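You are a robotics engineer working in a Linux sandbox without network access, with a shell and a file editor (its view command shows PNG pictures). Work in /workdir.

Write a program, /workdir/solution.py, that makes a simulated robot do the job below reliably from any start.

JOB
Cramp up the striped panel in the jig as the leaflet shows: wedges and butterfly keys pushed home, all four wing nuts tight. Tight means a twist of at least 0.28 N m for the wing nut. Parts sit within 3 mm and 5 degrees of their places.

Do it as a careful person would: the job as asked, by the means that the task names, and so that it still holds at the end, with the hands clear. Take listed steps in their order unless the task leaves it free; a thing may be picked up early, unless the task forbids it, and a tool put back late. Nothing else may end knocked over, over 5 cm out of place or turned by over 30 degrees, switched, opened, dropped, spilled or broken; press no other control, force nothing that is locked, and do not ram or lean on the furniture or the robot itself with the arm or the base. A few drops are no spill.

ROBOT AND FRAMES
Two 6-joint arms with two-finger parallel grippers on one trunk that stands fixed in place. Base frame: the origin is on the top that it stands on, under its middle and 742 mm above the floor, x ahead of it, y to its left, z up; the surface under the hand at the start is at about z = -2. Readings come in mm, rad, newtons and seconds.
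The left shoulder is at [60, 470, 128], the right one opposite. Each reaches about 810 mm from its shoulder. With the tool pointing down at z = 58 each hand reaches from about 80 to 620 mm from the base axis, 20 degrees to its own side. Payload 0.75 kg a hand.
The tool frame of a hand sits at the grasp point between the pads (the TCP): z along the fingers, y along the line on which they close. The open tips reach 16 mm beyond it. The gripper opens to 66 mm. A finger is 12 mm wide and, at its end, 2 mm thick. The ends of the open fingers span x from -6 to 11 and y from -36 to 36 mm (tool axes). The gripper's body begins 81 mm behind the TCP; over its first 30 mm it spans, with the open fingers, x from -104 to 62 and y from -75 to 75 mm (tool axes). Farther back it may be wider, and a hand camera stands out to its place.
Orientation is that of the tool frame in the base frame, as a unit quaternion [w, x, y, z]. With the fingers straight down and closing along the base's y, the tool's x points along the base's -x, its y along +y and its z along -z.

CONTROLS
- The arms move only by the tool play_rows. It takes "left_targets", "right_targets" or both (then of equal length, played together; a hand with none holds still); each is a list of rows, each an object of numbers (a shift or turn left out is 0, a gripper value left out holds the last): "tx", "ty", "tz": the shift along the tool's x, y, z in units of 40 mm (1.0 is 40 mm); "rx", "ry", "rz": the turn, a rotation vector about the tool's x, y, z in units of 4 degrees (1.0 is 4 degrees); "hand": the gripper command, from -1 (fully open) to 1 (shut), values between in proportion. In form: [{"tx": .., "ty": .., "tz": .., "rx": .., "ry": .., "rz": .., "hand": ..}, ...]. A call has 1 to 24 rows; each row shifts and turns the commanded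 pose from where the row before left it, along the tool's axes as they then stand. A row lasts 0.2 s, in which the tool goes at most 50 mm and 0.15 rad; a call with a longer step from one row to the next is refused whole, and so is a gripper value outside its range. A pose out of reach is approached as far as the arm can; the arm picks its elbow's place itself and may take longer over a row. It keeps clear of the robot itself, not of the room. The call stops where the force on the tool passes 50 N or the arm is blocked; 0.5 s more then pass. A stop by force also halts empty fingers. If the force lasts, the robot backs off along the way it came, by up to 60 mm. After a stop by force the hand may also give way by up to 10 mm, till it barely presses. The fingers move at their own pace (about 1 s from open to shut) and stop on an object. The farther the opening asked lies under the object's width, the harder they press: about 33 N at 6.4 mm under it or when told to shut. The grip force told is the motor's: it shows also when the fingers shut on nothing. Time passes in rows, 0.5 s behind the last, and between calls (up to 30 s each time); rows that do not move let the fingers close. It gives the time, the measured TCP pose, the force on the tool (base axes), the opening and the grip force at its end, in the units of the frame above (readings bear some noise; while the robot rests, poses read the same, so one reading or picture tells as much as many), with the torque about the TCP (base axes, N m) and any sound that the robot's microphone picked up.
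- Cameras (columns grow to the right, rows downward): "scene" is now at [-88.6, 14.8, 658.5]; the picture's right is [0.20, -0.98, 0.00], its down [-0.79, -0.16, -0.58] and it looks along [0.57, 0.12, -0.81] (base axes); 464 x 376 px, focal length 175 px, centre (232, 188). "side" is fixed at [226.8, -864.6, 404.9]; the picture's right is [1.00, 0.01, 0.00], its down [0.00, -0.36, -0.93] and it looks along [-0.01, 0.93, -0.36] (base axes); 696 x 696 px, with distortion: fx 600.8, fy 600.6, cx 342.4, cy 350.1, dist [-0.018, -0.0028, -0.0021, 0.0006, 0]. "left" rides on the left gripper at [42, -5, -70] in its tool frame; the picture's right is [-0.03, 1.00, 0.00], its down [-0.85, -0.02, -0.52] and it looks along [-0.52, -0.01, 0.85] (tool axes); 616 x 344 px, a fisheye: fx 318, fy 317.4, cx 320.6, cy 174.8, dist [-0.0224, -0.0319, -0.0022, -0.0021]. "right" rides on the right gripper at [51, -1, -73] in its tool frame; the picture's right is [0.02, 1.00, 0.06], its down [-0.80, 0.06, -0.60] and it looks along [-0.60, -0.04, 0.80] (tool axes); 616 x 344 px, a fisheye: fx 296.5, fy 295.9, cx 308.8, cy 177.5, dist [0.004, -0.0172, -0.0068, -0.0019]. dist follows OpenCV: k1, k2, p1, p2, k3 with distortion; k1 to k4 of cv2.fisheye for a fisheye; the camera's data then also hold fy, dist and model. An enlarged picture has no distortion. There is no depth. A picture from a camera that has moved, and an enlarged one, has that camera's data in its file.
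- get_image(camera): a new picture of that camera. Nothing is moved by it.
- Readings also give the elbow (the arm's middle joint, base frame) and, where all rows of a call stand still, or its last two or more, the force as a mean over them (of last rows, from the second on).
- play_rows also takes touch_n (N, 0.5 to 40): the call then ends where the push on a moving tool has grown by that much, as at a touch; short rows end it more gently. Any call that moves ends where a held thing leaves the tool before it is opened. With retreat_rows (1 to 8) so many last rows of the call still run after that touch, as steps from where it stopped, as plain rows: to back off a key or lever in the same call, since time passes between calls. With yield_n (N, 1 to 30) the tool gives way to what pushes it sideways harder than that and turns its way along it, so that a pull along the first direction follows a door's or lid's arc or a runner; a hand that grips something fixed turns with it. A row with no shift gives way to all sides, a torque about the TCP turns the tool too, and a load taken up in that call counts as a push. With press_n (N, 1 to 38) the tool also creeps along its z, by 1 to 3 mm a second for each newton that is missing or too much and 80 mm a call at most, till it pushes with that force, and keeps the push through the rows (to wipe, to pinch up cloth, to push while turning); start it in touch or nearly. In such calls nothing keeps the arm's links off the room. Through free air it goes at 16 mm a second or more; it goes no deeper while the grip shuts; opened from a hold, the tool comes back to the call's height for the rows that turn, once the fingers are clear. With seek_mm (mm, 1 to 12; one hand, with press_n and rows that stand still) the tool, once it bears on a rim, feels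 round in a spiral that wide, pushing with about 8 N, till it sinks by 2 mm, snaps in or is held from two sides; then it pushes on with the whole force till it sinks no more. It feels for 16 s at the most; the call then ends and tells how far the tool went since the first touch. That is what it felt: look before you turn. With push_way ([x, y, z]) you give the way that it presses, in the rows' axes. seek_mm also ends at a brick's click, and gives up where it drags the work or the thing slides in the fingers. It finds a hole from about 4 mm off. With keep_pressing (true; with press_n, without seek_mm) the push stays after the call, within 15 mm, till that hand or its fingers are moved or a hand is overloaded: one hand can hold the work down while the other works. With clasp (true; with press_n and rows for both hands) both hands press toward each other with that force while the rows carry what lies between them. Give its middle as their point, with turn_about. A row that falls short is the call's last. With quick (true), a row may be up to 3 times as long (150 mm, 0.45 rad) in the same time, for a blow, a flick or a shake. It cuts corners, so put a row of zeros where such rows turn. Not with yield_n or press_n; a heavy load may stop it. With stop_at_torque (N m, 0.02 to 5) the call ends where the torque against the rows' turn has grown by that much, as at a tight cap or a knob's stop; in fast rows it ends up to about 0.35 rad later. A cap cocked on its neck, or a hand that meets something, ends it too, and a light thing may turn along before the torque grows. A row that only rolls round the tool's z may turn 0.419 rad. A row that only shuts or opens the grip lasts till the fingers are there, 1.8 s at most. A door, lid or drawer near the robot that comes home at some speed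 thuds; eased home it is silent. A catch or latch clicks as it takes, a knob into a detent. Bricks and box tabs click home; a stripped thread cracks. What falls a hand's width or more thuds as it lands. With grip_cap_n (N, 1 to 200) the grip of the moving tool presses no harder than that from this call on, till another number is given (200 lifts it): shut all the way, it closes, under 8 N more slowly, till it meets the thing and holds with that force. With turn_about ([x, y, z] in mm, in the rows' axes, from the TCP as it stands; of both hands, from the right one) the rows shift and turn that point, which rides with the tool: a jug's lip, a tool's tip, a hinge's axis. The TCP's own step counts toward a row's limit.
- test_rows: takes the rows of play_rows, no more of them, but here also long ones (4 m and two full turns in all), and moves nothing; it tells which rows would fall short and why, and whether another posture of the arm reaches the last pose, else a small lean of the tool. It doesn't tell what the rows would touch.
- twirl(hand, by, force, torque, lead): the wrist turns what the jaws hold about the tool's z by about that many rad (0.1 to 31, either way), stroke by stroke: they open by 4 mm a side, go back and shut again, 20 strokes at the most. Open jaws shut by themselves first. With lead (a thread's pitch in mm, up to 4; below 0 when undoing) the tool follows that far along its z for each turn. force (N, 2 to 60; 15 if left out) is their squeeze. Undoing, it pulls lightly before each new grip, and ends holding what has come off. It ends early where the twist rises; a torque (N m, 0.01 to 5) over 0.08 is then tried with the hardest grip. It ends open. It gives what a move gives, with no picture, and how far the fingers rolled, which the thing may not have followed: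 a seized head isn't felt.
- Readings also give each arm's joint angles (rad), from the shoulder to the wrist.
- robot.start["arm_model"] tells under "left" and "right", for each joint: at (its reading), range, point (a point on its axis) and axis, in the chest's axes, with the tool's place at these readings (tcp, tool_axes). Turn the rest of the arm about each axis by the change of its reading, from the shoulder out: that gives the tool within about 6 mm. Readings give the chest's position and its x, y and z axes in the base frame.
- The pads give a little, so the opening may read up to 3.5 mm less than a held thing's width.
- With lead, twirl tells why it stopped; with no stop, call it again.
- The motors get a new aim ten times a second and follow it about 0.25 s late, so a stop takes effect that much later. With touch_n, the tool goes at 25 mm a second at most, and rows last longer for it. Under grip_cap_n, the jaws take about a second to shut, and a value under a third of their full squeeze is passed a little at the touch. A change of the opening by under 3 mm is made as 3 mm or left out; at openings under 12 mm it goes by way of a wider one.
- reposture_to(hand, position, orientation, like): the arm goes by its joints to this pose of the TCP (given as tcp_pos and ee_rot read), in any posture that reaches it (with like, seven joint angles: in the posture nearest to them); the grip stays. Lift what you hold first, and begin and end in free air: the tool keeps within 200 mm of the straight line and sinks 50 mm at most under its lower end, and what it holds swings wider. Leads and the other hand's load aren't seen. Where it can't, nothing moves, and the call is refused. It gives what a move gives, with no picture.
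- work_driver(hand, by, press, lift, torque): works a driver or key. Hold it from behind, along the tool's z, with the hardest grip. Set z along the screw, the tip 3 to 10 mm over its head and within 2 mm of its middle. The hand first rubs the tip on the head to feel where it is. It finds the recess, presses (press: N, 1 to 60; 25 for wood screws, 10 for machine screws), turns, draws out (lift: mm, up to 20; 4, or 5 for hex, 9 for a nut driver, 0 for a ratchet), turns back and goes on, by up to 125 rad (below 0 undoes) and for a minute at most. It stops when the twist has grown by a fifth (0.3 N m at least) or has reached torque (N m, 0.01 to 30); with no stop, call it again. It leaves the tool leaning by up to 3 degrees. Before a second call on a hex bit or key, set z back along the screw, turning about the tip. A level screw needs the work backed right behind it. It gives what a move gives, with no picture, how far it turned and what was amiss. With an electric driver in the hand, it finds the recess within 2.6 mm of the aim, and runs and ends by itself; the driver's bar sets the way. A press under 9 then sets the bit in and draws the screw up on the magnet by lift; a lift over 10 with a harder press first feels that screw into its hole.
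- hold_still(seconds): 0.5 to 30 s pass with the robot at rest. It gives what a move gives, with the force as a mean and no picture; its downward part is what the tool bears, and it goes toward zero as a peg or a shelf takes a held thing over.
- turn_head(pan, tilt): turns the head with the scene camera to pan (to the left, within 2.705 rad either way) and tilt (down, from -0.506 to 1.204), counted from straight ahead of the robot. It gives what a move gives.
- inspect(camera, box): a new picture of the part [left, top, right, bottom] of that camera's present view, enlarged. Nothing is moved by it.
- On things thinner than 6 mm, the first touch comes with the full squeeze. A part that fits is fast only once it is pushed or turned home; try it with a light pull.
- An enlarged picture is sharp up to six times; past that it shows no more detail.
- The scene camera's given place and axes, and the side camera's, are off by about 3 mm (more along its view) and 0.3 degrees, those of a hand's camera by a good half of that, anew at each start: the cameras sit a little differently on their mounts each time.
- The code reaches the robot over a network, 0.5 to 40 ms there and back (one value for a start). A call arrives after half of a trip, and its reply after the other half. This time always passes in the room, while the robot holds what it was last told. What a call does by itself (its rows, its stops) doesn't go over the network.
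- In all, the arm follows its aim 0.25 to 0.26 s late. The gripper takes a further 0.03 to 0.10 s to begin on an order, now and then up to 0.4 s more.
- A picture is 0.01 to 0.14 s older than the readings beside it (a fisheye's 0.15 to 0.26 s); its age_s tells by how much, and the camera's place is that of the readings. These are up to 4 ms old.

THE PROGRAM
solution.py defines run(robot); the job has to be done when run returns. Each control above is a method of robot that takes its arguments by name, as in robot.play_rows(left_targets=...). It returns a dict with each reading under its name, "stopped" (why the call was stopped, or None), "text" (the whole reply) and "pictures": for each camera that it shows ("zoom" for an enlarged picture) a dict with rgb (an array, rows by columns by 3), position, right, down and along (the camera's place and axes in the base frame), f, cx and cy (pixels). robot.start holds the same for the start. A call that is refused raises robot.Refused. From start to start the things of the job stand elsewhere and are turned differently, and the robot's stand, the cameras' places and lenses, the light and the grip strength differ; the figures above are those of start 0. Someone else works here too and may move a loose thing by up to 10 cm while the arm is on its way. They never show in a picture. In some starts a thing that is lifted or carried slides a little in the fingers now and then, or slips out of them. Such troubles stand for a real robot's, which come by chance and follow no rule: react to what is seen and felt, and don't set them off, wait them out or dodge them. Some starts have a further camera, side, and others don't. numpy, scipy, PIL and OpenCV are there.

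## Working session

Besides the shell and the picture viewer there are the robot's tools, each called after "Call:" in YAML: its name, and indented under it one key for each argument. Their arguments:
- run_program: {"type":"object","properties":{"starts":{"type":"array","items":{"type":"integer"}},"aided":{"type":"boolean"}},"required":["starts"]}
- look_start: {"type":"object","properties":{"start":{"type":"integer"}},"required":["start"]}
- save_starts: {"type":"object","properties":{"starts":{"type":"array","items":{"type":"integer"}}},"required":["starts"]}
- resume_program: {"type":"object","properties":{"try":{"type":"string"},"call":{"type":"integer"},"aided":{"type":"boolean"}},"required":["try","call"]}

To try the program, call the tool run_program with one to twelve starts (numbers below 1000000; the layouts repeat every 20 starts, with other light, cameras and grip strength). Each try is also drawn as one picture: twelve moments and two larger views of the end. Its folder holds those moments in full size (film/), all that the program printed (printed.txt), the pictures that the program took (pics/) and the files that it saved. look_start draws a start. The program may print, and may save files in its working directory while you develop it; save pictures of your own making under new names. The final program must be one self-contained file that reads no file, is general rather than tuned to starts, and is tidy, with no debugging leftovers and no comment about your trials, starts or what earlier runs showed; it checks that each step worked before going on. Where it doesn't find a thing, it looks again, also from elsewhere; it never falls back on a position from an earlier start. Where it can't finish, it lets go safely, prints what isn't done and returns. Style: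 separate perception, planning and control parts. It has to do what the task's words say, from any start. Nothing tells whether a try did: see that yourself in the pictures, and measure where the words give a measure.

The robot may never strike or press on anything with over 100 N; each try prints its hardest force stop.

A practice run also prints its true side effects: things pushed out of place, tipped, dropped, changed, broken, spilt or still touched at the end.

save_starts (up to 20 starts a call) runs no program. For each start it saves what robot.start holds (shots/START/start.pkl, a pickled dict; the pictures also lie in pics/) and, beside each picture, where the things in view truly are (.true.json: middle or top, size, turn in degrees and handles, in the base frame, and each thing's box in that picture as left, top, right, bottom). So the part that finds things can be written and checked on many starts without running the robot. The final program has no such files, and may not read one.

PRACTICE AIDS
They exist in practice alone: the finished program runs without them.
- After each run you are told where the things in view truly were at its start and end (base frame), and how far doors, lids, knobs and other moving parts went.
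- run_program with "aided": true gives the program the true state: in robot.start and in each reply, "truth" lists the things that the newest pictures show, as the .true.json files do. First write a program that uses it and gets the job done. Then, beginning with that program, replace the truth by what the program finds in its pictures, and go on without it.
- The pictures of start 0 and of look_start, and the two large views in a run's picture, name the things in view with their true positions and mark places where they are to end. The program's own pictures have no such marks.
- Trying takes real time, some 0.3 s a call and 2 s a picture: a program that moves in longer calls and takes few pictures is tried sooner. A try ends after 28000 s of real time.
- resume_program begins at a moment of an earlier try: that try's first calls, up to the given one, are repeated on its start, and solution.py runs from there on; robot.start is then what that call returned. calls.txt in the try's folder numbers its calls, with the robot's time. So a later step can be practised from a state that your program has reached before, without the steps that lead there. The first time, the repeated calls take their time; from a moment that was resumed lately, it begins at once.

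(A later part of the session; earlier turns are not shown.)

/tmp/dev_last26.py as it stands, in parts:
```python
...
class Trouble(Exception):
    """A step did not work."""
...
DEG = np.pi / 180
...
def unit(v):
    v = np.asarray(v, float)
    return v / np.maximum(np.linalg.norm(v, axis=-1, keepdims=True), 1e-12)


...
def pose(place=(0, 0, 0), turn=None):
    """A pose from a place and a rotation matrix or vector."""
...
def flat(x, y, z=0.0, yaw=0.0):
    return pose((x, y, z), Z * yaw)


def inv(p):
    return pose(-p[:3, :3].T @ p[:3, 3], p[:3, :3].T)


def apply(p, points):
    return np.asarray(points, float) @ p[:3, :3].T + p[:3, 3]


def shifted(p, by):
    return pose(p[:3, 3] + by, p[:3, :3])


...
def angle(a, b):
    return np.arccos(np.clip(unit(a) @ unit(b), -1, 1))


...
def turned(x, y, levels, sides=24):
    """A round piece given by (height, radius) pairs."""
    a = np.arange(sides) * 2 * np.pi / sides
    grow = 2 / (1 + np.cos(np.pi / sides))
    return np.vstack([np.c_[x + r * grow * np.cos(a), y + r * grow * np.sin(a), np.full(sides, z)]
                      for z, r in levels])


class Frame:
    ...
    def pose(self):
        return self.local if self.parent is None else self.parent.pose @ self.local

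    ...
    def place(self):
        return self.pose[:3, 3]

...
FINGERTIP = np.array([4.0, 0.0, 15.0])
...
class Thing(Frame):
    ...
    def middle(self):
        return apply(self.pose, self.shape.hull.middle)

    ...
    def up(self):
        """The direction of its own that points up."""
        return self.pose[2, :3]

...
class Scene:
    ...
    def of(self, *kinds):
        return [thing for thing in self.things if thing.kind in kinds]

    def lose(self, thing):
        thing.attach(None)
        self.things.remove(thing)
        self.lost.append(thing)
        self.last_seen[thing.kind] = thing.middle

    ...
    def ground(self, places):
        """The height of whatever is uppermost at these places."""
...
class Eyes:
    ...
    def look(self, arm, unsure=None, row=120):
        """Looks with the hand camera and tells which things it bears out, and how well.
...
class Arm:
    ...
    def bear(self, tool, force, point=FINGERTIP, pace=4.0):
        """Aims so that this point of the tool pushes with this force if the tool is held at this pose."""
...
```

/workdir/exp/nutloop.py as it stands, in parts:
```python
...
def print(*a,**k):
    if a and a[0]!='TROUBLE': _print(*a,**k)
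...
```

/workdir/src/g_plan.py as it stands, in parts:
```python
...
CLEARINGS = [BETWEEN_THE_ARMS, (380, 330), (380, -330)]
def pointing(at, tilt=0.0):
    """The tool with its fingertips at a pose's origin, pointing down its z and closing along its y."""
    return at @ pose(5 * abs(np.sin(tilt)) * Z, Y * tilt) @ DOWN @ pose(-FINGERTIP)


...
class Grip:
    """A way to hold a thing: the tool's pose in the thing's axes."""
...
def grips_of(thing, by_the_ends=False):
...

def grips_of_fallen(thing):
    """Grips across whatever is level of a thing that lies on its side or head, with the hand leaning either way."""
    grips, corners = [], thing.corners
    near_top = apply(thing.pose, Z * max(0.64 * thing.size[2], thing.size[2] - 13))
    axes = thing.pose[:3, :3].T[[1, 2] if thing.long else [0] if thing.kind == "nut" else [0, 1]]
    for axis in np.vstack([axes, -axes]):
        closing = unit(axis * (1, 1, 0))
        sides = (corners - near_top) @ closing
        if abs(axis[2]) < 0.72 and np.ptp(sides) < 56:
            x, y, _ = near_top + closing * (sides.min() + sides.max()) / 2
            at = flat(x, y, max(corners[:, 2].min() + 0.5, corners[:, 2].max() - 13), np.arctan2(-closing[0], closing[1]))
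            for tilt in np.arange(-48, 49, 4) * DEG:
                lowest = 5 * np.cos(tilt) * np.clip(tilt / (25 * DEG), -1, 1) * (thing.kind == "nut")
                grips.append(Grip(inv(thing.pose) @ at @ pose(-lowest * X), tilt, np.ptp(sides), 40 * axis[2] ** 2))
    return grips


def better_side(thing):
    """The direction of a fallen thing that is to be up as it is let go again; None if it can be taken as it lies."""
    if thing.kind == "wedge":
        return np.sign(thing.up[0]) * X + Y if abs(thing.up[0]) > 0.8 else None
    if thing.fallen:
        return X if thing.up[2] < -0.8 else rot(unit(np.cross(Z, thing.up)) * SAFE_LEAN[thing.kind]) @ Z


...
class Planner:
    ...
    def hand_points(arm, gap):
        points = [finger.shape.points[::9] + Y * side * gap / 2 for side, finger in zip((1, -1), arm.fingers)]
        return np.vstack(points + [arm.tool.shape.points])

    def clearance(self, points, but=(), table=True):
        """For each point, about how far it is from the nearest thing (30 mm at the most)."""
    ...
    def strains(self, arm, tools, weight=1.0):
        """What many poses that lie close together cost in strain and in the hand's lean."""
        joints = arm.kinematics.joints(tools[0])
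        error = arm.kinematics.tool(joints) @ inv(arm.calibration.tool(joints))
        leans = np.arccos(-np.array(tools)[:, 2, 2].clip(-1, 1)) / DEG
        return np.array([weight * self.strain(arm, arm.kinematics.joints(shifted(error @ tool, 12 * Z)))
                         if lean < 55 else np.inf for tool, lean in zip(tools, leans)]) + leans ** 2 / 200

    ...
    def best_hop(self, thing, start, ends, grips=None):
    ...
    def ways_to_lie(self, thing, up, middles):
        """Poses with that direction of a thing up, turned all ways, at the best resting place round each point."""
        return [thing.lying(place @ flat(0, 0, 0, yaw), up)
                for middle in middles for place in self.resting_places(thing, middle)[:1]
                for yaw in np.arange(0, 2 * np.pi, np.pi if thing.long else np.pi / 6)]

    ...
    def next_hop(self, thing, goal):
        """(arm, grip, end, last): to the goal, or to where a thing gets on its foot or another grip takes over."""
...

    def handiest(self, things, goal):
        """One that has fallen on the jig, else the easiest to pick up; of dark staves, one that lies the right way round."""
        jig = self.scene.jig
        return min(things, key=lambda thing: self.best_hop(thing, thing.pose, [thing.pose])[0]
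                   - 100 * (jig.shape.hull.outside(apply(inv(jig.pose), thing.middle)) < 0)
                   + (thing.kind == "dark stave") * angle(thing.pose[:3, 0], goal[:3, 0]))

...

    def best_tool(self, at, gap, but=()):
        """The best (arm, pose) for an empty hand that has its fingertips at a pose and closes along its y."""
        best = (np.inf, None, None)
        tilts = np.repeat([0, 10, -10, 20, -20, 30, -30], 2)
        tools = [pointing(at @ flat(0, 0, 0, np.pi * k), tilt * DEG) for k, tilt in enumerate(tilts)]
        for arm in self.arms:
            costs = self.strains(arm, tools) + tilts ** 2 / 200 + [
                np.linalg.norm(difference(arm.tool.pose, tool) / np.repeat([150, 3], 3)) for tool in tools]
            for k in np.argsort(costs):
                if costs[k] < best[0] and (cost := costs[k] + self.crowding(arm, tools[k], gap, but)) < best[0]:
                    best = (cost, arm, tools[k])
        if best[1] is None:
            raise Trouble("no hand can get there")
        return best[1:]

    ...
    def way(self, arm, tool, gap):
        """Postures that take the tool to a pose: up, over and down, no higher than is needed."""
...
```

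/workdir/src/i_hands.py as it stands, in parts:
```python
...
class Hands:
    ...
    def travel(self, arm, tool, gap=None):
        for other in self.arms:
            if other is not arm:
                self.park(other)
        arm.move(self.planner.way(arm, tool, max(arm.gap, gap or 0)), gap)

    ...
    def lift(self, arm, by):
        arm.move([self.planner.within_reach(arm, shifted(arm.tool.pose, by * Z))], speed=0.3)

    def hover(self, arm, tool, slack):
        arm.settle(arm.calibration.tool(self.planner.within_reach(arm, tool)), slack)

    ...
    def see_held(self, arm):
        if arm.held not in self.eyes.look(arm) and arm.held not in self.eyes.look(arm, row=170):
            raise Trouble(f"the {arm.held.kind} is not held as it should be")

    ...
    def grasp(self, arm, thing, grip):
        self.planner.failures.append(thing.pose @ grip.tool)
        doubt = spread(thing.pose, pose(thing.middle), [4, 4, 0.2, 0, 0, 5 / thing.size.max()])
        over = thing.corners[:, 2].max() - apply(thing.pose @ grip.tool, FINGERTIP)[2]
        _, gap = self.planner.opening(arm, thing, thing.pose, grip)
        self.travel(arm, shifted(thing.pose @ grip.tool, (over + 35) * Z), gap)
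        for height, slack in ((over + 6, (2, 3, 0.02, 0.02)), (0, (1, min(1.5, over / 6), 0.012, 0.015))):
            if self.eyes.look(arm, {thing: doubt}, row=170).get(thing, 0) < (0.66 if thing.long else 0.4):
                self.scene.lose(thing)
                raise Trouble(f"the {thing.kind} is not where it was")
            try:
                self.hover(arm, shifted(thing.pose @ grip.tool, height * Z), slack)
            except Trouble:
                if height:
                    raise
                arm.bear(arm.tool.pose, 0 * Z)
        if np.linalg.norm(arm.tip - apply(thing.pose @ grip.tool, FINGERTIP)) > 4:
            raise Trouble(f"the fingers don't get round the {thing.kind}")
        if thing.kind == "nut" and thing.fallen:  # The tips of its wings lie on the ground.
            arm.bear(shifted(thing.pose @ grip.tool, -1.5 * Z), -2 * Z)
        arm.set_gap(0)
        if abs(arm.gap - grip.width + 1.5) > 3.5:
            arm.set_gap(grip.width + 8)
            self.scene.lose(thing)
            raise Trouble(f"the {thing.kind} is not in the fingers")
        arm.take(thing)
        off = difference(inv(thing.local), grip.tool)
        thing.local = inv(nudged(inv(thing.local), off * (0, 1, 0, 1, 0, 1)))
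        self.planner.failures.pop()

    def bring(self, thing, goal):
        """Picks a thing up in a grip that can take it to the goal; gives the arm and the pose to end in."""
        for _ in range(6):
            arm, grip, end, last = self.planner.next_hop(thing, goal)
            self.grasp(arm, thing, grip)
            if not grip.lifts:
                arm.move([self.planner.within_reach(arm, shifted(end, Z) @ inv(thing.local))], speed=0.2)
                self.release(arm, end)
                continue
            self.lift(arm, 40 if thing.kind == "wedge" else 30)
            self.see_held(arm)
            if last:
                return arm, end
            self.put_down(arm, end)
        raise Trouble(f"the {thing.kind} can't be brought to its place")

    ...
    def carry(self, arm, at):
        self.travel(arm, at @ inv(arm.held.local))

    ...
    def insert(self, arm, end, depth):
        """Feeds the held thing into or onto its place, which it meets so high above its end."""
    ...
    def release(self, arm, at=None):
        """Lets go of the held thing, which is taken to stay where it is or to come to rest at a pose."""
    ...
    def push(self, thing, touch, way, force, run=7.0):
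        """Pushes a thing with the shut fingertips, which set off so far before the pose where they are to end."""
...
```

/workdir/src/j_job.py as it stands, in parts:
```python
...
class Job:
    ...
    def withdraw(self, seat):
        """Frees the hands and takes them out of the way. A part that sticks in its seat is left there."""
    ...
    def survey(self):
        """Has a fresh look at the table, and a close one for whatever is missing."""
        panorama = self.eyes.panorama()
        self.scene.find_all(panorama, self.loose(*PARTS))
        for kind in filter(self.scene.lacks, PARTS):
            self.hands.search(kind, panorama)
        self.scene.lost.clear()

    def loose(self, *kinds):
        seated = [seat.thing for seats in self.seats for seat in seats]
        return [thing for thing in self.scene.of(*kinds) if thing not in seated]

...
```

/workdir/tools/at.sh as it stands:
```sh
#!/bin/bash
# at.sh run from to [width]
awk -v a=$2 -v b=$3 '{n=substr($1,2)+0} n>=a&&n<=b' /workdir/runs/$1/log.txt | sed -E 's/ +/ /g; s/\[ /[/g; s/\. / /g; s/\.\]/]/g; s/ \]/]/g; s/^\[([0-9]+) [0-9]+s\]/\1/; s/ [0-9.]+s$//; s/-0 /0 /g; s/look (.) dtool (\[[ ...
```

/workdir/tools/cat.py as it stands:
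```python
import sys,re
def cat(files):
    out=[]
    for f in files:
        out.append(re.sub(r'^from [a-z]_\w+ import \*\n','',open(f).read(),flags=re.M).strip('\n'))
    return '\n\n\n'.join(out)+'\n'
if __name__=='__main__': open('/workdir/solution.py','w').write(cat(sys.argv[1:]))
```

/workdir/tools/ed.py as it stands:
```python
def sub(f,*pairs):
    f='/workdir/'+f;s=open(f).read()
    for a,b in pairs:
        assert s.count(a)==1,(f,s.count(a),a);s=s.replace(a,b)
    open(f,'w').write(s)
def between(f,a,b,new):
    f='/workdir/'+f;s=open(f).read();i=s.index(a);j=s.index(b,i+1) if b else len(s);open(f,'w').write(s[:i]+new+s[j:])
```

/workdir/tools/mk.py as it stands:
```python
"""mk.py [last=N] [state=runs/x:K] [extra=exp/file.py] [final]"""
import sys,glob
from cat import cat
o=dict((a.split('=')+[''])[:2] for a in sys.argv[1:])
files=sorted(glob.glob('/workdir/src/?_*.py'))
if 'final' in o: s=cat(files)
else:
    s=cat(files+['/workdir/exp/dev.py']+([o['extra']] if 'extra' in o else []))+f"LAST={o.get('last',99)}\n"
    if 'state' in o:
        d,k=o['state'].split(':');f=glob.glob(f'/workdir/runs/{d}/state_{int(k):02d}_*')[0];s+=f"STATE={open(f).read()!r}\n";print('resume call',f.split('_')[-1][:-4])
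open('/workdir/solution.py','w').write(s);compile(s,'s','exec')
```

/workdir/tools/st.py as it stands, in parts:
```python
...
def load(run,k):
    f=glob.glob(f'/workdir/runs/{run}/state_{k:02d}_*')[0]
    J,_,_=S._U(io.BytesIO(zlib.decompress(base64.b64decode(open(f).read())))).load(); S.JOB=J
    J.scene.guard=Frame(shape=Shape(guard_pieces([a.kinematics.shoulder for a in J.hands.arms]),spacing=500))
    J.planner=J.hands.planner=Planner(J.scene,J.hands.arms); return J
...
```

```bash
cd /workdir && for r in 161 168; do grep -E "HOP|TROUBLE" runs/049_start$r/log.txt | sed 's/ [0-9]*s\]//' | cut -c1-125 | awk '{k=$0; sub(/^[^ ]* /,"",k); if(k!=p) print; p=k}' | tail -12; echo; done; tools/at.sh 049_start161 128 150 140
```

```text
[554 TROUBLE something is in the right hand's way
[555 TROUBLE the fingers don't get round the nut
[578 TROUBLE something is in the right hand's way
[579 TROUBLE the fingers don't get round the nut
[605 TROUBLE something is in the right hand's way
[606 TROUBLE the fingers don't get round the nut
[632 TROUBLE something is in the right hand's way
[633 TROUBLE the fingers don't get round the nut
[663 TROUBLE something is in the right hand's way
[664 TROUBLE the fingers don't get round the nut
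[692 TROUBLE something is in the right hand's way
[693 TROUBLE the fingers don't get round the nut

[146 HOP nut [ 125. -132.   10.] [-0.   0.9 -0.4] right cost 0.0 w 41 leans [36, 48] to [ 113. -139.    3.] False 2.7s
[218 HOP nut [ 122. -130.   10.] [-0.   0.9 -0.4] right cost 0.0 w 41 leans [40, 44] to [ 108. -132.    3.] False 2.2s
[294 HOP nut [ 120. -135.   10.] [-0.   0.9 -0.4] right cost 0.0 w 41 leans [36, 48] to [ 109. -143.    3.] False 2.8s
[368 HOP nut [ 121. -136.   10.] [-0.   0.9 -0.4] right cost 0.0 w 41 leans [44, 40] to [ 118. -149.    3.] False 2.9s
[378 TROUBLE the right arm was stopped: stopped in row 20 (right hand): the held thing left the tool; the commanded pose is n
[399 HOP nut [ 150. -181.    7.] [0.3 0.9 0. ] left cost 4.0 w 40 leans [32, 32] to [429. 292.   7.] False 3.7s
[410 TROUBLE the nut is not in the fingers
[432 HOP nut [ 144. -174.    7.] [ 0.3  0.9 -0. ] left cost 4.0 w 40 leans [32, 32] to [429. 292.   7.] False 3.6s
[443 TROUBLE the nut is not in the fingers
[465 HOP nut [ 141. -173.    7.] [ 0.3  0.9 -0. ] right cost 4.0 w 40 leans [4, 53] to [ 126. -159.    3.] False 2.8s
[476 TROUBLE the right arm was stopped: stopped in row 24 (right hand): the held thing left the tool; the commanded pose is n
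[497 TROUBLE no hand can get at the nut

128 SEEK nut [129 -10 63] 1 0.78 [139.2 -0.4 4.3] [0 0.89 -0.45]
128 way l [[143, -2, 73]]
130 l [0 0.2 0.5 0.1 0 0.1] jig 0.71/696
131 SEEK nut [139 0 57] 1 0.73 [139.2 -1 4.3] [0 0.89 -0.45]
131 HOP nut [143 -9 9] [0 0.9 -0.4] left cost 0.0 w 36 leans [4, 4] to [348 323 9] False
131 way l [[140, -2, 65]]
133 l [-0.1 -0.7 0.7 0.3 0.1 0] jig 0.74/584 nut 0.79/99 [-0.3 0 -0.1 0 0 -0] injig [-194.4 87.8 11.7 36.7 -136.2 -84.2]
134 settle 1 True [0.7 0 1.3] [0.1 -0.3 0] bend 1.16
135 l [0 0.1 0 0.1 0 0] jig 0.70/430 nut 0.92/101 [0 0.1 0.2 0 0 0] injig [-194.5 88 11.7 36.6 -136.2 -84.2]
138 settle 3 True [-0.3 0.1 0.3] [0.2 0.2 0.2] bend 1.17
139 bear [0 0 -2] off [0.7 0.3 -3.9] [0 0.1 0.1] F [1.7 -2.5 3.5] gap 50.0
140 gap 0 -> 35.3 33.3 N
142 l [0.2 0.1 0.2 0.1 0.2 0] jig 0.69/243 held 0.92/92 [0.3 0.3 -0.4 0.1 -1.2 0.5] injig [-194.2 88.6 39.4 36 -136.4 -85.4]
142 way l [[140, -1, 90], [344, 330, 90], [344, 330, 47]]
143 TEXT ['stopped in row 16 (left hand): the held thing left the tool; the commanded pose is now the measured one'] stopped in row 16 (left
143 TROUBLE the left arm was stopped: stopped in row 16 (left hand): the held thing left the tool; the commanded pose is now the measured on
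144 way l [[320, 445, 290]]
```

```bash
cd /workdir && grep -E "HOP|TROUBLE" runs/049_start161/log.txt | head -3 | cut -c1-150;  tools/at.sh 049_start161 38 52 140; tools/at.sh 049_start161 678 694 140; python tools/show.py 049_start161 44 686 k=0.7 c=2
```

```text
[39 28s] TROUBLE the nut is not where it was
[92 98s] HOP nut [ 138. -142.    9.] [ 0.   0.9 -0.4] right cost 0.0 w 36 leans [4, 4] to [144.  -7.   9.] False 3.7s
[131 175s] HOP nut [143.  -9.   9.] [-0.   0.9 -0.4] left cost 0.0 w 36 leans [4, 4] to [348. 323.   9.] False 3.9s
39 r [-12.8 -0.3 -0.9 2.4 -1.2 0.5] jig 0.74/319 nut 0.01/134 [0 0 0 0 0 0] injig [1.1 -389.8 9.7 0 0 28.7]
39 TROUBLE the nut is not where it was
40 way r [[320, -495, 290]]
685 way r [[319, 116, 90], [319, 116, 65]]
688 r [0.1 -0.1 0.1 0 0 -0] jig 0.76/506 nut 0.91/93 [0 0 0 0 0 -0.1] injig [-6.1 236.6 -0.1 0 0 137.9]
689 settle 1 True [-1.2 -0.1 0.4] [0.3 0.1 -0.1] bend 0.69
690 r [0.1 -0.1 0 0.1 0 0] jig 0.81/346 nut 0.90/114 [-0.1 0 0 0 0 -0] injig [-6 236.5 -0.1 0 0 137.9]
692 TROUBLE something is in the right hand's way
693 bear [0 0 0] off [0 -0.4 -0.5] [0 -0.2 0.1] F [2.9 6.2 23.4] gap 49.2
693 TROUBLE the fingers don't get round the nut
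694 way r [[319, 112, 90], [320, -495, 290]]
```

View /workdir/view/a.png

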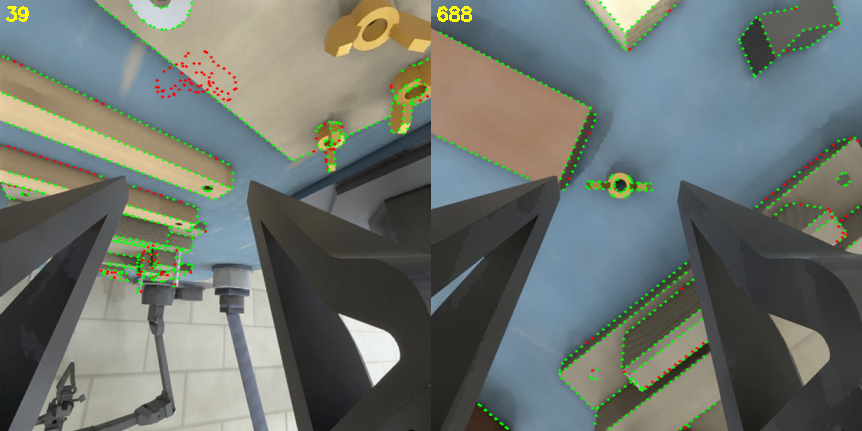

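```bash
cd /workdir && python - <<'E'
import sys; sys.path.insert(0,'tools')
from ed import *
between('src/g_plan.py','def grips_of_fallen','def better_side','''def grips_of_fallen(thing):
    """Grips across whatever is level of a thing that lies on its side or head, with the hand leaning either way.

    A nut's wings lie on the ground, and are taken with the lowest corner of the fingertips.
    """
    grips, corners, nut = [], thing.corners, thing.kind == "nut"
    near_top = apply(thing.pose, Z * max(0.64 * thing.size[2], thing.size[2] - 13))
    height = max(corners[:, 2].min() + 0.5, -np.inf if nut else corners[:, 2].max() - 13)
    axes = thing.pose[:3, :3].T[[1, 2] if thing.long else [0] if nut else [0, 1]]
    for axis in np.vstack([axes, -axes]):
        closing = unit(axis * (1, 1, 0))
        sides = (corners - near_top) @ closing
        if abs(axis[2]) < 0.72 and np.ptp(sides) < 56:
            x, y, _ = near_top + closing * (sides.min() + sides.max()) / 2
            at = inv(thing.pose) @ flat(x, y, height, np.arctan2(-closing[0], closing[1]))
            for tilt in np.arange(-48, 49, 4) * DEG:
                corner = nut * 5 * np.cos(tilt) * np.clip(tilt / (25 * DEG), -1, 1)
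                grips.append(Grip(at @ pose(-corner * X), tilt, np.ptp(sides), 40 * axis[2] ** 2))
    return grips


''')
sub('src/i_hands.py',('''thing.fallen:  # The tips of its wings lie on the ground.''','''thing.fallen:'''))
E
python tools/mk.py; cat > /tmp/t5.py <<'E'
import sys; sys.path.insert(0,'/workdir/tools')
from st import *
for run,k,kind in (('047_start170',8,'wedge'),('047_start163',26,'nut')):
    J=load(run,k); sc=J.scene; P=J.planner
    t=J.loose(kind)[0]; L=sc.fixtures[1]
    print(run,t.middle.round(),t.up.round(2),'z dir',t.pose[:3,2].round(2),'in leaflet frame',apply(inv(L.pose),t.middle).round(), L.shape.hull.corners[:,1].min().round(),L.shape.hull.corners[:,1].max().round(),'in jig',apply(inv(sc.jig.pose),t.middle).round())
    for arm in J.hands.arms:
        gs=grips_of(t); st=P.strains(arm,[t.pose@g.tool for g in gs]); out=[]
        for g,s in list(zip(gs,st))[::3]:
            if s<np.inf:
                pts=P.hand_points(arm,g.width+7); b=FINGERTIP[2]-pts[:,2]; pts=apply(t.pose@g.tool,pts)
                rs=[((o.shape.clearance(apply(inv(o.pose),pts))-.08*b).min(),getattr(o,'kind','fix')) for o in sc.things+sc.fixtures if o is not t]
                out.append(f'{angle((t.pose@g.tool)[:3,2],-Z)/DEG:.0f}:{min(rs)[1][:3]}{min(rs)[0]:.0f}')
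        print(arm.side,*out)
E
python /tmp/t5.py
```

```text
047_start170 [ 498. -275.    4.] [0.   1.   0.07] z dir [ 0.05 -1.    0.07] in leaflet frame [ -22. -256.    6.] -380.0 64.0 in jig [ 193. -163.    6.]
left
right 48:fix-43 36:fix-33 24:fix-24 12:fix-17 0:fix-12 12:fix-9 24:fix-14 36:fix-19 48:tra-26 40:fix-21 28:fix-14 16:fix-10 4:fix-11 8:fix-16 20:fix-23 32:fix-32 44:fix-43
047_start163 [ 432. -131.   15.] [ 0.38  0.   -0.92] z dir [-0.32 -0.21 -0.92] in leaflet frame [-134.  -81.   17.] -252.0 189.0 in jig [120. -41.  17.]
left
right 48:jig-10 36:bar-11 24:bar-15 12:jig-11 0:jig-12 12:dar-12 24:bar-15 36:bar-25 48:dar-22 40:dar-14 28:dar-15 16:jig-11 4:jig-11 8:jig-10 20:bar-18 32:bar-11 44:fix-25
```

```bash
cd /workdir && python - <<'E'
import sys; sys.path.insert(0,'tools')
from ed import *
sub('src/g_plan.py',('''    def handiest(self''','''    def way_out(self, thing):
        """(arm, pose, shift) by which shut fingertips, set on a thing in a tight spot, drag it into the open."""
        points = apply(thing.pose, thing.shape.points[::8])

        def rooms(shift, shares, rise):
            return [self.clearance(points + share * shift + rise * Z, [thing], table=False).min() for share in shares]

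        shifts = [shift for shift in turned(0, 0, [(0, 40)], 16) if min(rooms(shift, np.linspace(0.15, 1, 6), 3)) > 0]
        top = max(points, key=lambda point: point[2] - 1.2 * np.hypot(*(point - thing.middle)[:2]))
        if not shifts:
            raise Trouble(f"the {thing.kind} is boxed in")
        shift = max(shifts, key=lambda shift: sum(rooms(shift, (0.25, 0.5, 1, 2), 15))
                    - 0.1 * np.linalg.norm((top + shift)[:2] - CLEARINGS, axis=1).min())
        return *self.best_tool(flat(*top, 0), 0, [thing], turns=12), shift

    def handiest(self'''),
('''    def best_tool(self, at, gap, but=()):
        """The best (arm, pose) for an empty hand that has its fingertips at a pose and closes along its y."""
        best = (np.inf, None, None)
        tilts = np.repeat([0, 10, -10, 20, -20, 30, -30], 2)
        tools = [pointing(at @ flat(0, 0, 0, np.pi * k), tilt * DEG) for k, tilt in enumerate(tilts)]
''','''    def best_tool(self, at, gap, but=(), turns=2):
        """The best (arm, pose) for an empty hand that points at a pose, turned about its z in one of so many ways."""
        best = (np.inf, None, None)
        tilts = np.repeat([0, 10, -10, 20, -20, 30, -30], turns)
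        tools = [pointing(at @ flat(0, 0, 0, 2 * np.pi * k / turns), tilt * DEG) for k, tilt in enumerate(tilts)]
'''))
sub('src/i_hands.py',('''            arm, grip, end, last = self.planner.next_hop(thing, goal)
''','''            try:
                arm, grip, end, last = self.planner.next_hop(thing, goal)
            except Trouble:
                if self.planner.best_hop(thing, thing.pose, [thing.pose])[0] == np.inf:
                    self.drag_out(thing)
                raise
'''),('''    def bring(self, thing, goal):''','''    def drag_out(self, thing):
        """Drags a thing that the fingers can't get round to where they can."""
        arm, tool, shift = self.planner.way_out(thing)
        self.travel(arm, shifted(tool, 30 * Z), 0)
        self.eyes.look(arm)
        self.hover(arm, shifted(tool, 4 * Z), (1.5, 1.5, 0.03, 0.05))
        for share in (0, 1):
            arm.bear(shifted(tool, share * shift - Z), -3 * Z)
        self.lift(arm, 30)
        thing.pose = shifted(thing.pose, shift)
        self.scene.lose(thing)

    def bring(self, thing, goal):'''))
E
grep -n "^def turned" -A5 src/*.py | head -8
cat > exp/tight.py <<'E'
def EXTRA():
    J=JOB; H=J.hands; P=J.planner; sc=J.scene; seat=J.seats[5][3]
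    for kind,up in (('key',None),('nut',(0,4,1)),('wedge',(0,1,.07)),('washer',Z),('nut',Z)):
        try:
            t=min(sc.of(kind),key=lambda t:t.place[1]*(1 if kind!='key' else -1))
            if up is not None:
                ends=P.ways_to_lie(t,up,[(125,-130)]); _,arm,grip,end=P.best_hop(t,t.pose,ends)
                if not arm: ends=P.ways_to_lie(t,(0,1,.6),[(125,-130)]); _,arm,grip,end=P.best_hop(t,t.pose,ends)
                if not arm: print('skip',kind); continue
                H.grasp(arm,t,grip); H.lift(arm,40); H.see_held(arm); H.carry(arm,shifted(end,35*Z)); H.hover(arm,shifted(end,6*Z)@inv(t.local),(3,3,.05,.05)); H.release(arm,end); sc.lose(t)
                J.withdraw(seat); J.survey(); t=sc.of(kind)[-1]
            for _ in range(2):
                a=t.middle; u=t.up; H.drag_out(t); want=t.middle-a; J.withdraw(seat); J.survey(); t=sc.of(kind)[-1]
                print(kind,BOT.n,u.round(1),'want',want.round()[:2],'got',(t.middle-a).round()[:2],t.up.round(1))
        except Trouble as e: J.withdraw(seat); J.survey()
E
python tools/mk.py last=0 extra=exp/tight.py; cat > /tmp/t6.py <<'E'
import sys; sys.path.insert(0,'/workdir/tools')
from st import *
for run,k,kind in (('047_start170',8,'wedge'),('047_start163',26,'nut'),('047_start163',0,'washer'),('047_start163',0,'wedge'),('047_start163',0,'key')):
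    J=load(run,k); t=J.loose(kind)[0]
    try: a,tool,s=J.planner.way_out(t); print(kind,t.middle.round(),a.side,apply(tool,FINGERTIP).round(),round(angle(tool[:3,2],-Z)/DEG),s.round())
    except Trouble as e: print(kind,e)
E
python /tmp/t6.py
```

```text
src/a_geometry.py:135:def turned(x, y, levels, sides=24):
src/a_geometry.py-136-    """A round piece given by (height, radius) pairs."""
src/a_geometry.py-137-    a = np.arange(sides) * 2 * np.pi / sides
src/a_geometry.py-138-    grow = 2 / (1 + np.cos(np.pi / sides))
src/a_geometry.py-139-    return np.vstack([np.c_[x + r * grow * np.cos(a), y + r * grow * np.sin(a), np.full(sides, z)]
src/a_geometry.py-140-                      for z, r in levels])
wedge [ 498. -275.    4.] right [ 513. -278.   12.] 20 [-15.  37.   0.]
nut [ 432. -131.   15.] right [ 429. -132.   28.] 0 [40.  0.  0.]
TROUBLE 0 the washer is boxed in
washer the washer is boxed in
TROUBLE 0 the wedge is boxed in
wedge the wedge is boxed in
key [558. 174.  10.] left [558. 180.  23.] 10 [37. 15.  0.]
```

Call:
run_program:
  starts: [166,170]

```text
start 166: the program ran to its end; ended at 519 s after 370 calls; force stops 0; side effects: none; picture: runs/050_start166/film.png
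truly, at the start (base frame, mm): dark stave middle [257.0, 272.0, 6.0], turned -123.0 degrees; light stave middle [137.0, 262.0, 6.0], turned -103.0 degrees; dark stave middle [392.0, 283.0, 6.0], turned -112.0 degrees; butterfly key middle [542.0, 144.0, 8.0], turned -57.0 degrees; butterfly key middle [556.0, 218.0, 8.0], turned -115.0 degrees; butterfly key middle [559.0, 265.0, 8.0], turned -83.0 degrees; butterfly key middle [515.0, 323.0, 8.0], turned -68.0 degrees; clamping bar middle [276.0, -269.0, 8.0], turned -8.0 degrees; clamping bar middle [373.0, -352.0, 8.0], turned -9.0 degrees; red wedge middle [455.0, -429.0, 41.0], turned -83.0 degrees; red wedge middle [462.0, -494.0, 41.0], turned 96.0 degrees; thick washer middle [345.0, -442.0, 17.0], turned 80.0 degrees; thick washer middle [352.0, -506.0, 17.0], turned 104.0 degrees; thick washer middle [399.0, -436.0, 17.0], turned -89.0 degrees; thick washer middle [407.0, -500.0, 17.0], turned -89.0 degrees; wing nut middle [223.0, -454.0, 17.0], turned -56.0 degrees
truly, at the end (base frame, mm): dark stave middle [257.0, 272.0, 6.0], turned -123.0 degrees; light stave middle [137.0, 262.0, 6.0], turned -103.0 degrees; dark stave middle [392.0, 283.0, 6.0], turned -112.0 degrees; butterfly key middle [542.0, 144.0, 8.0], turned -57.0 degrees; butterfly key middle [556.0, 218.0, 8.0], turned -115.0 degrees; butterfly key middle [559.0, 265.0, 8.0], turned -83.0 degrees; butterfly key middle [528.0, 395.0, 8.0], turned -69.0 degrees; clamping bar middle [276.0, -269.0, 8.0], turned -8.0 degrees; clamping bar middle [373.0, -352.0, 8.0], turned -9.0 degrees; red wedge middle [452.0, -426.0, 41.0], turned -82.0 degrees; red wedge middle [131.0, -116.0, 2.0], turned -70.0 degrees; thick washer middle [342.0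, -440.0, 17.0], turned 81.0 degrees; thick washer middle [62.0, -189.0, -1.0], turned 40.0 degrees; thick washer middle [396.0, -433.0, 17.0], turned -89.0 degrees; thick washer middle [405.0, -497.0, 17.0], turned -88.0 degrees; wing nut middle [221.0, -454.0, 17.0], turned -55.0 degrees
key 66 [0. 0. 1.] want [16. 37.] got [14. 35.] [-0. -0.  1.]
key 94 [-0. -0.  1.] want [-0. 40.] got [-1. 35.] [-0. -0.  1.]
skip nut
wedge 160 [-0.1  1.   0.1] want [-15.  37.] got [-4.  8.] [-0.1  1.   0.1]
wedge 187 [-0.1  1.   0.1] want [-0. 41.] got [-3.  9.] [-0.1  1.   0.1]
washer 250 [-0.  0.  1.] want [-40.   0.] got [-26.   0.] [-0.  0.  1.]
washer 278 [-0.  0.  1.] want [-40.  -0.] got [-40.   0.] [-0.  0.  1.]
nut 341 [-0. -0.  1.] want [-15. -37.] got [ 1. -4.] [ 0. -0.  1.]
nut 368 [ 0. -0.  1.] want [-16. -37.] got [ 1. -3.] [-0.  0.  1.]
DONE 370 567

start 170: the program ran to its end; ended at 806 s after 483 calls; force stops 0; side effects: none; picture: runs/050_start170/film.png
truly, at the start (base frame, mm): dark stave middle [94.0, 219.0, 0.0], turned -119.0 degrees; light stave middle [291.0, 221.0, 0.0], turned -105.0 degrees; dark stave middle [402.0, 258.0, 0.0], turned -93.0 degrees; butterfly key middle [539.0, 124.0, 2.0], turned -114.0 degrees; butterfly key middle [439.0, 94.0, 2.0], turned -91.0 degrees; butterfly key middle [467.0, 190.0, 2.0], turned -80.0 degrees; butterfly key middle [499.0, 311.0, 2.0], turned -84.0 degrees; clamping bar middle [343.0, -303.0, 2.0], turned 3.0 degrees; clamping bar middle [311.0, -386.0, 2.0], turned -3.0 degrees; red wedge middle [505.0, -472.0, 36.0], turned 99.0 degrees; red wedge middle [513.0, -538.0, 36.0], turned 97.0 degrees; thick washer middle [393.0, -486.0, 11.0], turned -80.0 degrees; thick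 washer middle [400.0, -552.0, 11.0], turned 100.0 degrees; thick washer middle [449.0, -479.0, 11.0], turned -59.0 degrees; thick washer middle [456.0, -544.0, 11.0], turned 92.0 degrees; wing nut middle [290.0, -482.0, 11.0], turned 141.0 degrees
truly, at the end (base frame, mm): dark stave middle [94.0, 219.0, 0.0], turned -119.0 degrees; light stave middle [291.0, 221.0, 0.0], turned -105.0 degrees; dark stave middle [402.0, 258.0, 0.0], turned -93.0 degrees; butterfly key middle [539.0, 124.0, 2.0], turned -114.0 degrees; butterfly key middle [439.0, 94.0, 2.0], turned -91.0 degrees; butterfly key middle [467.0, 190.0, 2.0], turned -80.0 degrees; butterfly key middle [498.0, 342.0, 2.0], turned -85.0 degrees; clamping bar middle [343.0, -303.0, 2.0], turned 3.0 degrees; clamping bar middle [311.0, -386.0, 2.0], turned -3.0 degrees; red wedge middle [505.0, -470.0, 36.0], turned 100.0 degrees; red wedge middle [102.0, -175.0, -4.0], turned -63.0 degrees; thick washer middle [393.0, -486.0, 11.0], turned -80.0 degrees; thick washer middle [0.0, -109.0, -7.0], turned -30.0 degrees; thick washer middle [448.0, -478.0, 11.0], turned -58.0 degrees; thick washer middle [456.0, -543.0, 11.0], turned 92.0 degrees; wing nut middle [289.0, -482.0, 11.0], turned 141.0 degrees
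key 86 [-0.  0.  1.] want [-0. 40.] got [ 0. 19.] [-0.7  0.   0.7]
key 113 [-0.7  0.   0.7] want [-0. 40.] got [-1. 13.] [ 1. -0.  0.]
nut 179 [-0.   0.9 -0.4] want [-0. 41.] got [3. 3.] [ 0.3  0.9 -0. ]
nut 206 [ 0.3  0.9 -0. ] want [-0. 41.] got [ 2. 40.] [ 0.3  0.9 -0. ]
wedge 270 [-0.1  1.   0.1] want [-28. -29.] got [-19. -16.] [-0.1  1.   0.1]
wedge 298 [-0.1  1.   0.1] want [-40.  -0.] got [-10.   1.] [-0.1  1.   0.1]
washer 361 [0. 0. 1.] want [-40.  -0.] got [-40.   2.] [-0. -0.  1.]
washer 392 [-0. -0.  1.] want [-40.   0.] got [-40.   2.] [-0. -0.  1.]
nut 454 [ 0. -0.  1.] want [-29. -28.] got [-0. -0.] [ 0. -0.  1.]
nut 481 [ 0. -0.  1.] want [-29. -28.] got [0. 0.] [0. 0. 1.]
DONE 483 852
```

```bash
cd /workdir && python - <<'E'
import sys; sys.path.insert(0,'tools')
from ed import *
between('src/g_plan.py','    def way_out(','    def handiest(','''    def way_out(self, thing, run):
        """The pose from which shut fingertips, going so far along its x, push a thing out of a tight spot."""
        points = apply(thing.pose, thing.shape.points[::8])
        foot = np.r_[thing.middle[:2], points[:, 2].min() + 3]

        def rooms(way, shares, rise):
            return [self.clearance(points + share * run * way + rise * Z, [thing], table=False).min() for share in shares]

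        def cost(way):
            to_clearing = np.linalg.norm((foot + run * way)[:2] - CLEARINGS, axis=1).min()
            return 0.3 * to_clearing - sum(rooms(way, (0.25, 0.5, 1, 1.5), 15))

        for way in sorted(map(unit, turned(0, 0, [(0, 1)], 16)), key=cost):
            behind = ((foot - points) @ (way - 0.4 * Z)).max() + 8
            start = flat(*foot - behind * way, np.arctan2(way[1], way[0]))
            with contextlib.suppress(Trouble):
                if min(rooms(way, np.linspace(0.1, 1, 8), 3)) > 0 and self.best_tool(start, 0, [thing]):
                    return start
        raise Trouble(f"the {thing.kind} is boxed in")

''')
sub('src/g_plan.py',('''    def best_tool(self, at, gap, but=(), turns=2):
        """The best (arm, pose) for an empty hand that points at a pose, turned about its z in one of so many ways."""
        best = (np.inf, None, None)
        tilts = np.repeat([0, 10, -10, 20, -20, 30, -30], turns)
        tools = [pointing(at @ flat(0, 0, 0, 2 * np.pi * k / turns), tilt * DEG) for k, tilt in enumerate(tilts)]
''','''    def best_tool(self, at, gap, but=()):
        """The best (arm, pose) for an empty hand that has its fingertips at a pose and closes along its y."""
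        best = (np.inf, None, None)
        tilts = np.repeat([0, 10, -10, 20, -20, 30, -30], 2)
        tools = [pointing(at @ flat(0, 0, 0, np.pi * k), tilt * DEG) for k, tilt in enumerate(tilts)]
'''))
between('src/i_hands.py','    def drag_out(','    def bring(','''    def push_out(self, thing, run=45):
        """Pushes a thing that the fingers can't get round to where they can."""
        start = self.planner.way_out(thing, run)
        way = start[:3, 0]
        self.push(thing, shifted(start, run * way), way, 1, run)
        thing.pose = shifted(thing.pose, (run - 5) * way)
        self.scene.lose(thing)

''')
sub('src/i_hands.py',('self.drag_out(thing)','self.push_out(thing)'))
E
sed -i 's/drag_out/push_out/' exp/tight.py; python tools/mk.py last=0 extra=exp/tight.py
sed -i 's/try: a,tool,s=.*/try: s=J.planner.way_out(t,45); print(kind,t.middle.round(),s[:3,3].round(),s[:3,0].round(1))/' /tmp/t6.py; python /tmp/t6.py
```

```text
TROUBLE 0 the wedge is boxed in
wedge the wedge is boxed in
TROUBLE 0 the nut is boxed in
nut the nut is boxed in
TROUBLE 0 the washer is boxed in
washer the washer is boxed in
TROUBLE 0 the wedge is boxed in
wedge the wedge is boxed in
key [558. 174.  10.] [585. 147.   1.] [-0.7  0.7  0. ]
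```

Call:
run_program:
  starts: [170]

```text
start 170: the program ran to its end; ended at 652 s after 426 calls; force stops 0; side effects: none; picture: runs/051_start170/film.png
truly, at the start (base frame, mm): dark stave middle [94.0, 219.0, 0.0], turned -119.0 degrees; light stave middle [291.0, 221.0, 0.0], turned -105.0 degrees; dark stave middle [402.0, 258.0, 0.0], turned -93.0 degrees; butterfly key middle [539.0, 124.0, 2.0], turned -114.0 degrees; butterfly key middle [439.0, 94.0, 2.0], turned -91.0 degrees; butterfly key middle [467.0, 190.0, 2.0], turned -80.0 degrees; butterfly key middle [499.0, 311.0, 2.0], turned -84.0 degrees; clamping bar middle [343.0, -303.0, 2.0], turned 3.0 degrees; clamping bar middle [311.0, -386.0, 2.0], turned -3.0 degrees; red wedge middle [505.0, -472.0, 36.0], turned 99.0 degrees; red wedge middle [513.0, -538.0, 36.0], turned 97.0 degrees; thick washer middle [393.0, -486.0, 11.0], turned -80.0 degrees; thick washer middle [400.0, -552.0, 11.0], turned 100.0 degrees; thick washer middle [449.0, -479.0, 11.0], turned -59.0 degrees; thick washer middle [456.0, -544.0, 11.0], turned 92.0 degrees; wing nut middle [290.0, -482.0, 11.0], turned 141.0 degrees
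truly, at the end (base frame, mm): dark stave middle [94.0, 219.0, 0.0], turned -119.0 degrees; light stave middle [291.0, 221.0, 0.0], turned -105.0 degrees; dark stave middle [402.0, 258.0, 0.0], turned -93.0 degrees; butterfly key middle [539.0, 124.0, 2.0], turned -114.0 degrees; butterfly key middle [439.0, 94.0, 2.0], turned -91.0 degrees; butterfly key middle [467.0, 190.0, 2.0], turned -80.0 degrees; butterfly key middle [504.0, 310.0, 2.0], turned -79.0 degrees; clamping bar middle [343.0, -303.0, 2.0], turned 3.0 degrees; clamping bar middle [311.0, -386.0, 2.0], turned -3.0 degrees; red wedge middle [505.0, -470.0, 36.0], turned 100.0 degrees; red wedge middle [83.0, -185.0, -4.0], turned -63.0 degrees; thick washer middle [393.0, -485.0, 11.0], turned -79.0 degrees; thick washer middle [152.0, -153.0, -7.0], turned 3.0 degrees; thick washer middle [448.0, -477.0, 11.0], turned -58.0 degrees; thick washer middle [457.0, -542.0, 11.0], turned 93.0 degrees; wing nut middle [289.0, -482.0, 11.0], turned 141.0 degrees
key 64 [0. 0. 1.] want [-0. 40.] got [-1. 37.] [-0. -0.  1.]
key 91 [-0. -0.  1.] want [  0. -40.] got [  5. -38.] [0. 0. 1.]
nut 156 [-0.   0.9 -0.4] want [ 0. 40.] got [ 4. 27.] [-0.   0.9 -0.4]
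nut 183 [-0.   0.9 -0.4] want [ 0. 40.] got [ 7. 18.] [-0.   0.9 -0.4]
wedge 248 [-0.1  1.   0.1] want [-15. -37.] got [ -2. -25.] [-0.1  1.   0.1]
wedge 275 [-0.1  1.   0.1] want [-40.  -0.] got [-46.  -2.] [-0.1  1.   0.1]
washer 339 [-0. -0.  1.] want [15. 37.] got [-0.  0.] [ 0. -0.  1.]
washer 369 [ 0. -0.  1.] want [15. 37.] got [ 0. -0.] [ 0. -0.  1.]
TROUBLE 411 something is in the right hand's way
DONE 426 676
```

```bash
cd /workdir && python - <<'E'
import sys; sys.path.insert(0,'tools')
from ed import *
between('src/g_plan.py','    def way_out(','    def handiest(','''    def way_out(self, thing):
        """(arm, pose, shift) by which shut fingertips, set on a thing in a tight spot, drag it into the open."""
        points = apply(thing.pose, thing.shape.points[::8])
        top = np.r_[thing.middle[:2], self.scene.ground(thing.middle + turned(0, 0, [(0, 6)], 8)).max()]

        def rooms(shift, shares, rise):
            return [self.clearance(points + share * shift + rise * Z, [thing], table=False).min() for share in shares]

        def cost(shift):
            to_clearing = np.linalg.norm((top + shift)[:2] - CLEARINGS, axis=1).min()
            return 0.3 * to_clearing - sum(rooms(shift, (0.25, 0.5, 1, 1.5), 15))

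        shifts = [shift for shift in turned(0, 0, [(0, 40)], 16) if min(rooms(shift, np.linspace(0.1, 1, 8), 3)) > 0]
        if not shifts:
            raise Trouble(f"the {thing.kind} is boxed in")
        return *self.best_tool(flat(*top), 0, [thing], turns=12), min(shifts, key=cost)

''')
sub('src/g_plan.py',
('''    def best_tool(self, at, gap, but=()):
        """The best (arm, pose) for an empty hand that has its fingertips at a pose and closes along its y."""
        best = (np.inf, None, None)
        tilts = np.repeat([0, 10, -10, 20, -20, 30, -30], 2)
        tools = [pointing(at @ flat(0, 0, 0, np.pi * k), tilt * DEG) for k, tilt in enumerate(tilts)]
''','''    def best_tool(self, at, gap, but=(), turns=2):
        """The best (arm, pose) for an empty hand that points at a pose, turned about its z in one of so many ways."""
        best = (np.inf, None, None)
        tilts = np.repeat([0, 10, -10, 20, -20, 30, -30], turns)
        tools = [pointing(at @ flat(0, 0, 0, 2 * np.pi * k / turns), tilt * DEG) for k, tilt in enumerate(tilts)]
'''))
between('src/i_hands.py','    def push_out(','    def bring(','''    def drag_out(self, thing):
        """Drags a thing that the fingers can't get round to where they can."""
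        arm, tool, shift = self.planner.way_out(thing)
        self.travel(arm, shifted(tool, 30 * Z), 0)
        self.eyes.look(arm)
        self.hover(arm, shifted(tool, 4 * Z), (1.5, 1.5, 0.03, 0.05))
        for share in (0, 1):
            arm.bear(shifted(tool, share * shift - Z), -3 * Z)
        self.lift(arm, 30)
        thing.pose = shifted(thing.pose, shift)
        self.scene.lose(thing)

''')
sub('src/i_hands.py',('self.push_out(thing)','self.drag_out(thing)'))
E
sed -i 's/push_out/drag_out/' exp/tight.py; python tools/mk.py last=0 extra=exp/tight.py
sed -i 's/try: s=J.*/try: a,tool,s=J.planner.way_out(t); print(kind,t.middle.round(),a.side,apply(tool,FINGERTIP).round(),round(angle(tool[:3,2],-Z)\/DEG),s.round())/' /tmp/t6.py; python /tmp/t6.py | grep -v TROUB
```

```text
wedge [ 498. -275.    4.] right [ 498. -275.   11.] 10 [-15. -37.   0.]
nut [ 432. -131.   15.] right [ 432. -131.   27.] 0 [ 37. -15.   0.]
washer the washer is boxed in
wedge the wedge is boxed in
key [558. 174.  10.] left [558. 174.  23.] 10 [-29.  29.   0.]
```

Call:
run_program:
  starts: [170]

```text
start 170: the program ran to its end; ended at 503 s after 372 calls; force stops 0; side effects: none; picture: runs/052_start170/film.png
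truly, at the start (base frame, mm): dark stave middle [94.0, 219.0, 0.0], turned -119.0 degrees; light stave middle [291.0, 221.0, 0.0], turned -105.0 degrees; dark stave middle [402.0, 258.0, 0.0], turned -93.0 degrees; butterfly key middle [539.0, 124.0, 2.0], turned -114.0 degrees; butterfly key middle [439.0, 94.0, 2.0], turned -91.0 degrees; butterfly key middle [467.0, 190.0, 2.0], turned -80.0 degrees; butterfly key middle [499.0, 311.0, 2.0], turned -84.0 degrees; clamping bar middle [343.0, -303.0, 2.0], turned 3.0 degrees; clamping bar middle [311.0, -386.0, 2.0], turned -3.0 degrees; red wedge middle [505.0, -472.0, 36.0], turned 99.0 degrees; red wedge middle [513.0, -538.0, 36.0], turned 97.0 degrees; thick washer middle [393.0, -486.0, 11.0], turned -80.0 degrees; thick washer middle [400.0, -552.0, 11.0], turned 100.0 degrees; thick washer middle [449.0, -479.0, 11.0], turned -59.0 degrees; thick washer middle [456.0, -544.0, 11.0], turned 92.0 degrees; wing nut middle [290.0, -482.0, 11.0], turned 141.0 degrees
truly, at the end (base frame, mm): dark stave middle [94.0, 219.0, 0.0], turned -119.0 degrees; light stave middle [291.0, 221.0, 0.0], turned -105.0 degrees; dark stave middle [402.0, 258.0, 0.0], turned -93.0 degrees; butterfly key middle [539.0, 124.0, 2.0], turned -114.0 degrees; butterfly key middle [439.0, 94.0, 2.0], turned -91.0 degrees; butterfly key middle [467.0, 190.0, 2.0], turned -80.0 degrees; butterfly key middle [500.0, 324.0, 2.0], turned -74.0 degrees; clamping bar middle [343.0, -303.0, 2.0], turned 3.0 degrees; clamping bar middle [311.0, -386.0, 2.0], turned -3.0 degrees; red wedge middle [505.0, -470.0, 36.0], turned 100.0 degrees; red wedge middle [99.0, -172.0, -4.0], turned -64.0 degrees; thick washer middle [393.0, -485.0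, 11.0], turned -79.0 degrees; thick washer middle [63.0, -61.0, -7.0], turned -26.0 degrees; thick washer middle [449.0, -478.0, 11.0], turned -58.0 degrees; thick washer middle [457.0, -543.0, 11.0], turned 92.0 degrees; wing nut middle [289.0, -482.0, 11.0], turned 141.0 degrees
key 58 [0. 0. 1.] want [-0. 40.] got [ 1. 22.] [-0.  0.  1.]
key 80 [-0.  0.  1.] want [-16. -37.] got [-1. -9.] [0. 0. 1.]
nut 142 [-0.   0.9 -0.4] want [-0. 41.] got [2. 4.] [ 0.3  0.9 -0. ]
nut 169 [ 0.3  0.9 -0. ] want [-0. 41.] got [ 2. 40.] [ 0.3  0.9 -0. ]
wedge 232 [-0.1  1.   0.1] want [-28. -29.] got [-22. -18.] [-0.1  1.   0.1]
wedge 259 [-0.1  1.   0.1] want [-37.  15.] got [-11.   5.] [-0.1  1.   0.1]
washer 323 [-0.  0.  1.] want [-37.  15.] got [-30.  14.] [-0.  0.  1.]
washer 352 [-0.  0.  1.] want [15. 37.] got [15. 38.] [-0.  0.  1.]
TROUBLE 357 the nut is not where it was
DONE 372 540
```

```bash
cd /workdir && python tools/mk.py && rm -rf /tmp/src_053 && cp -r src /tmp/src_053; df -h /workdir | tail -1
```

```text
/dev/vda        252G   21G   61G  26% /
```

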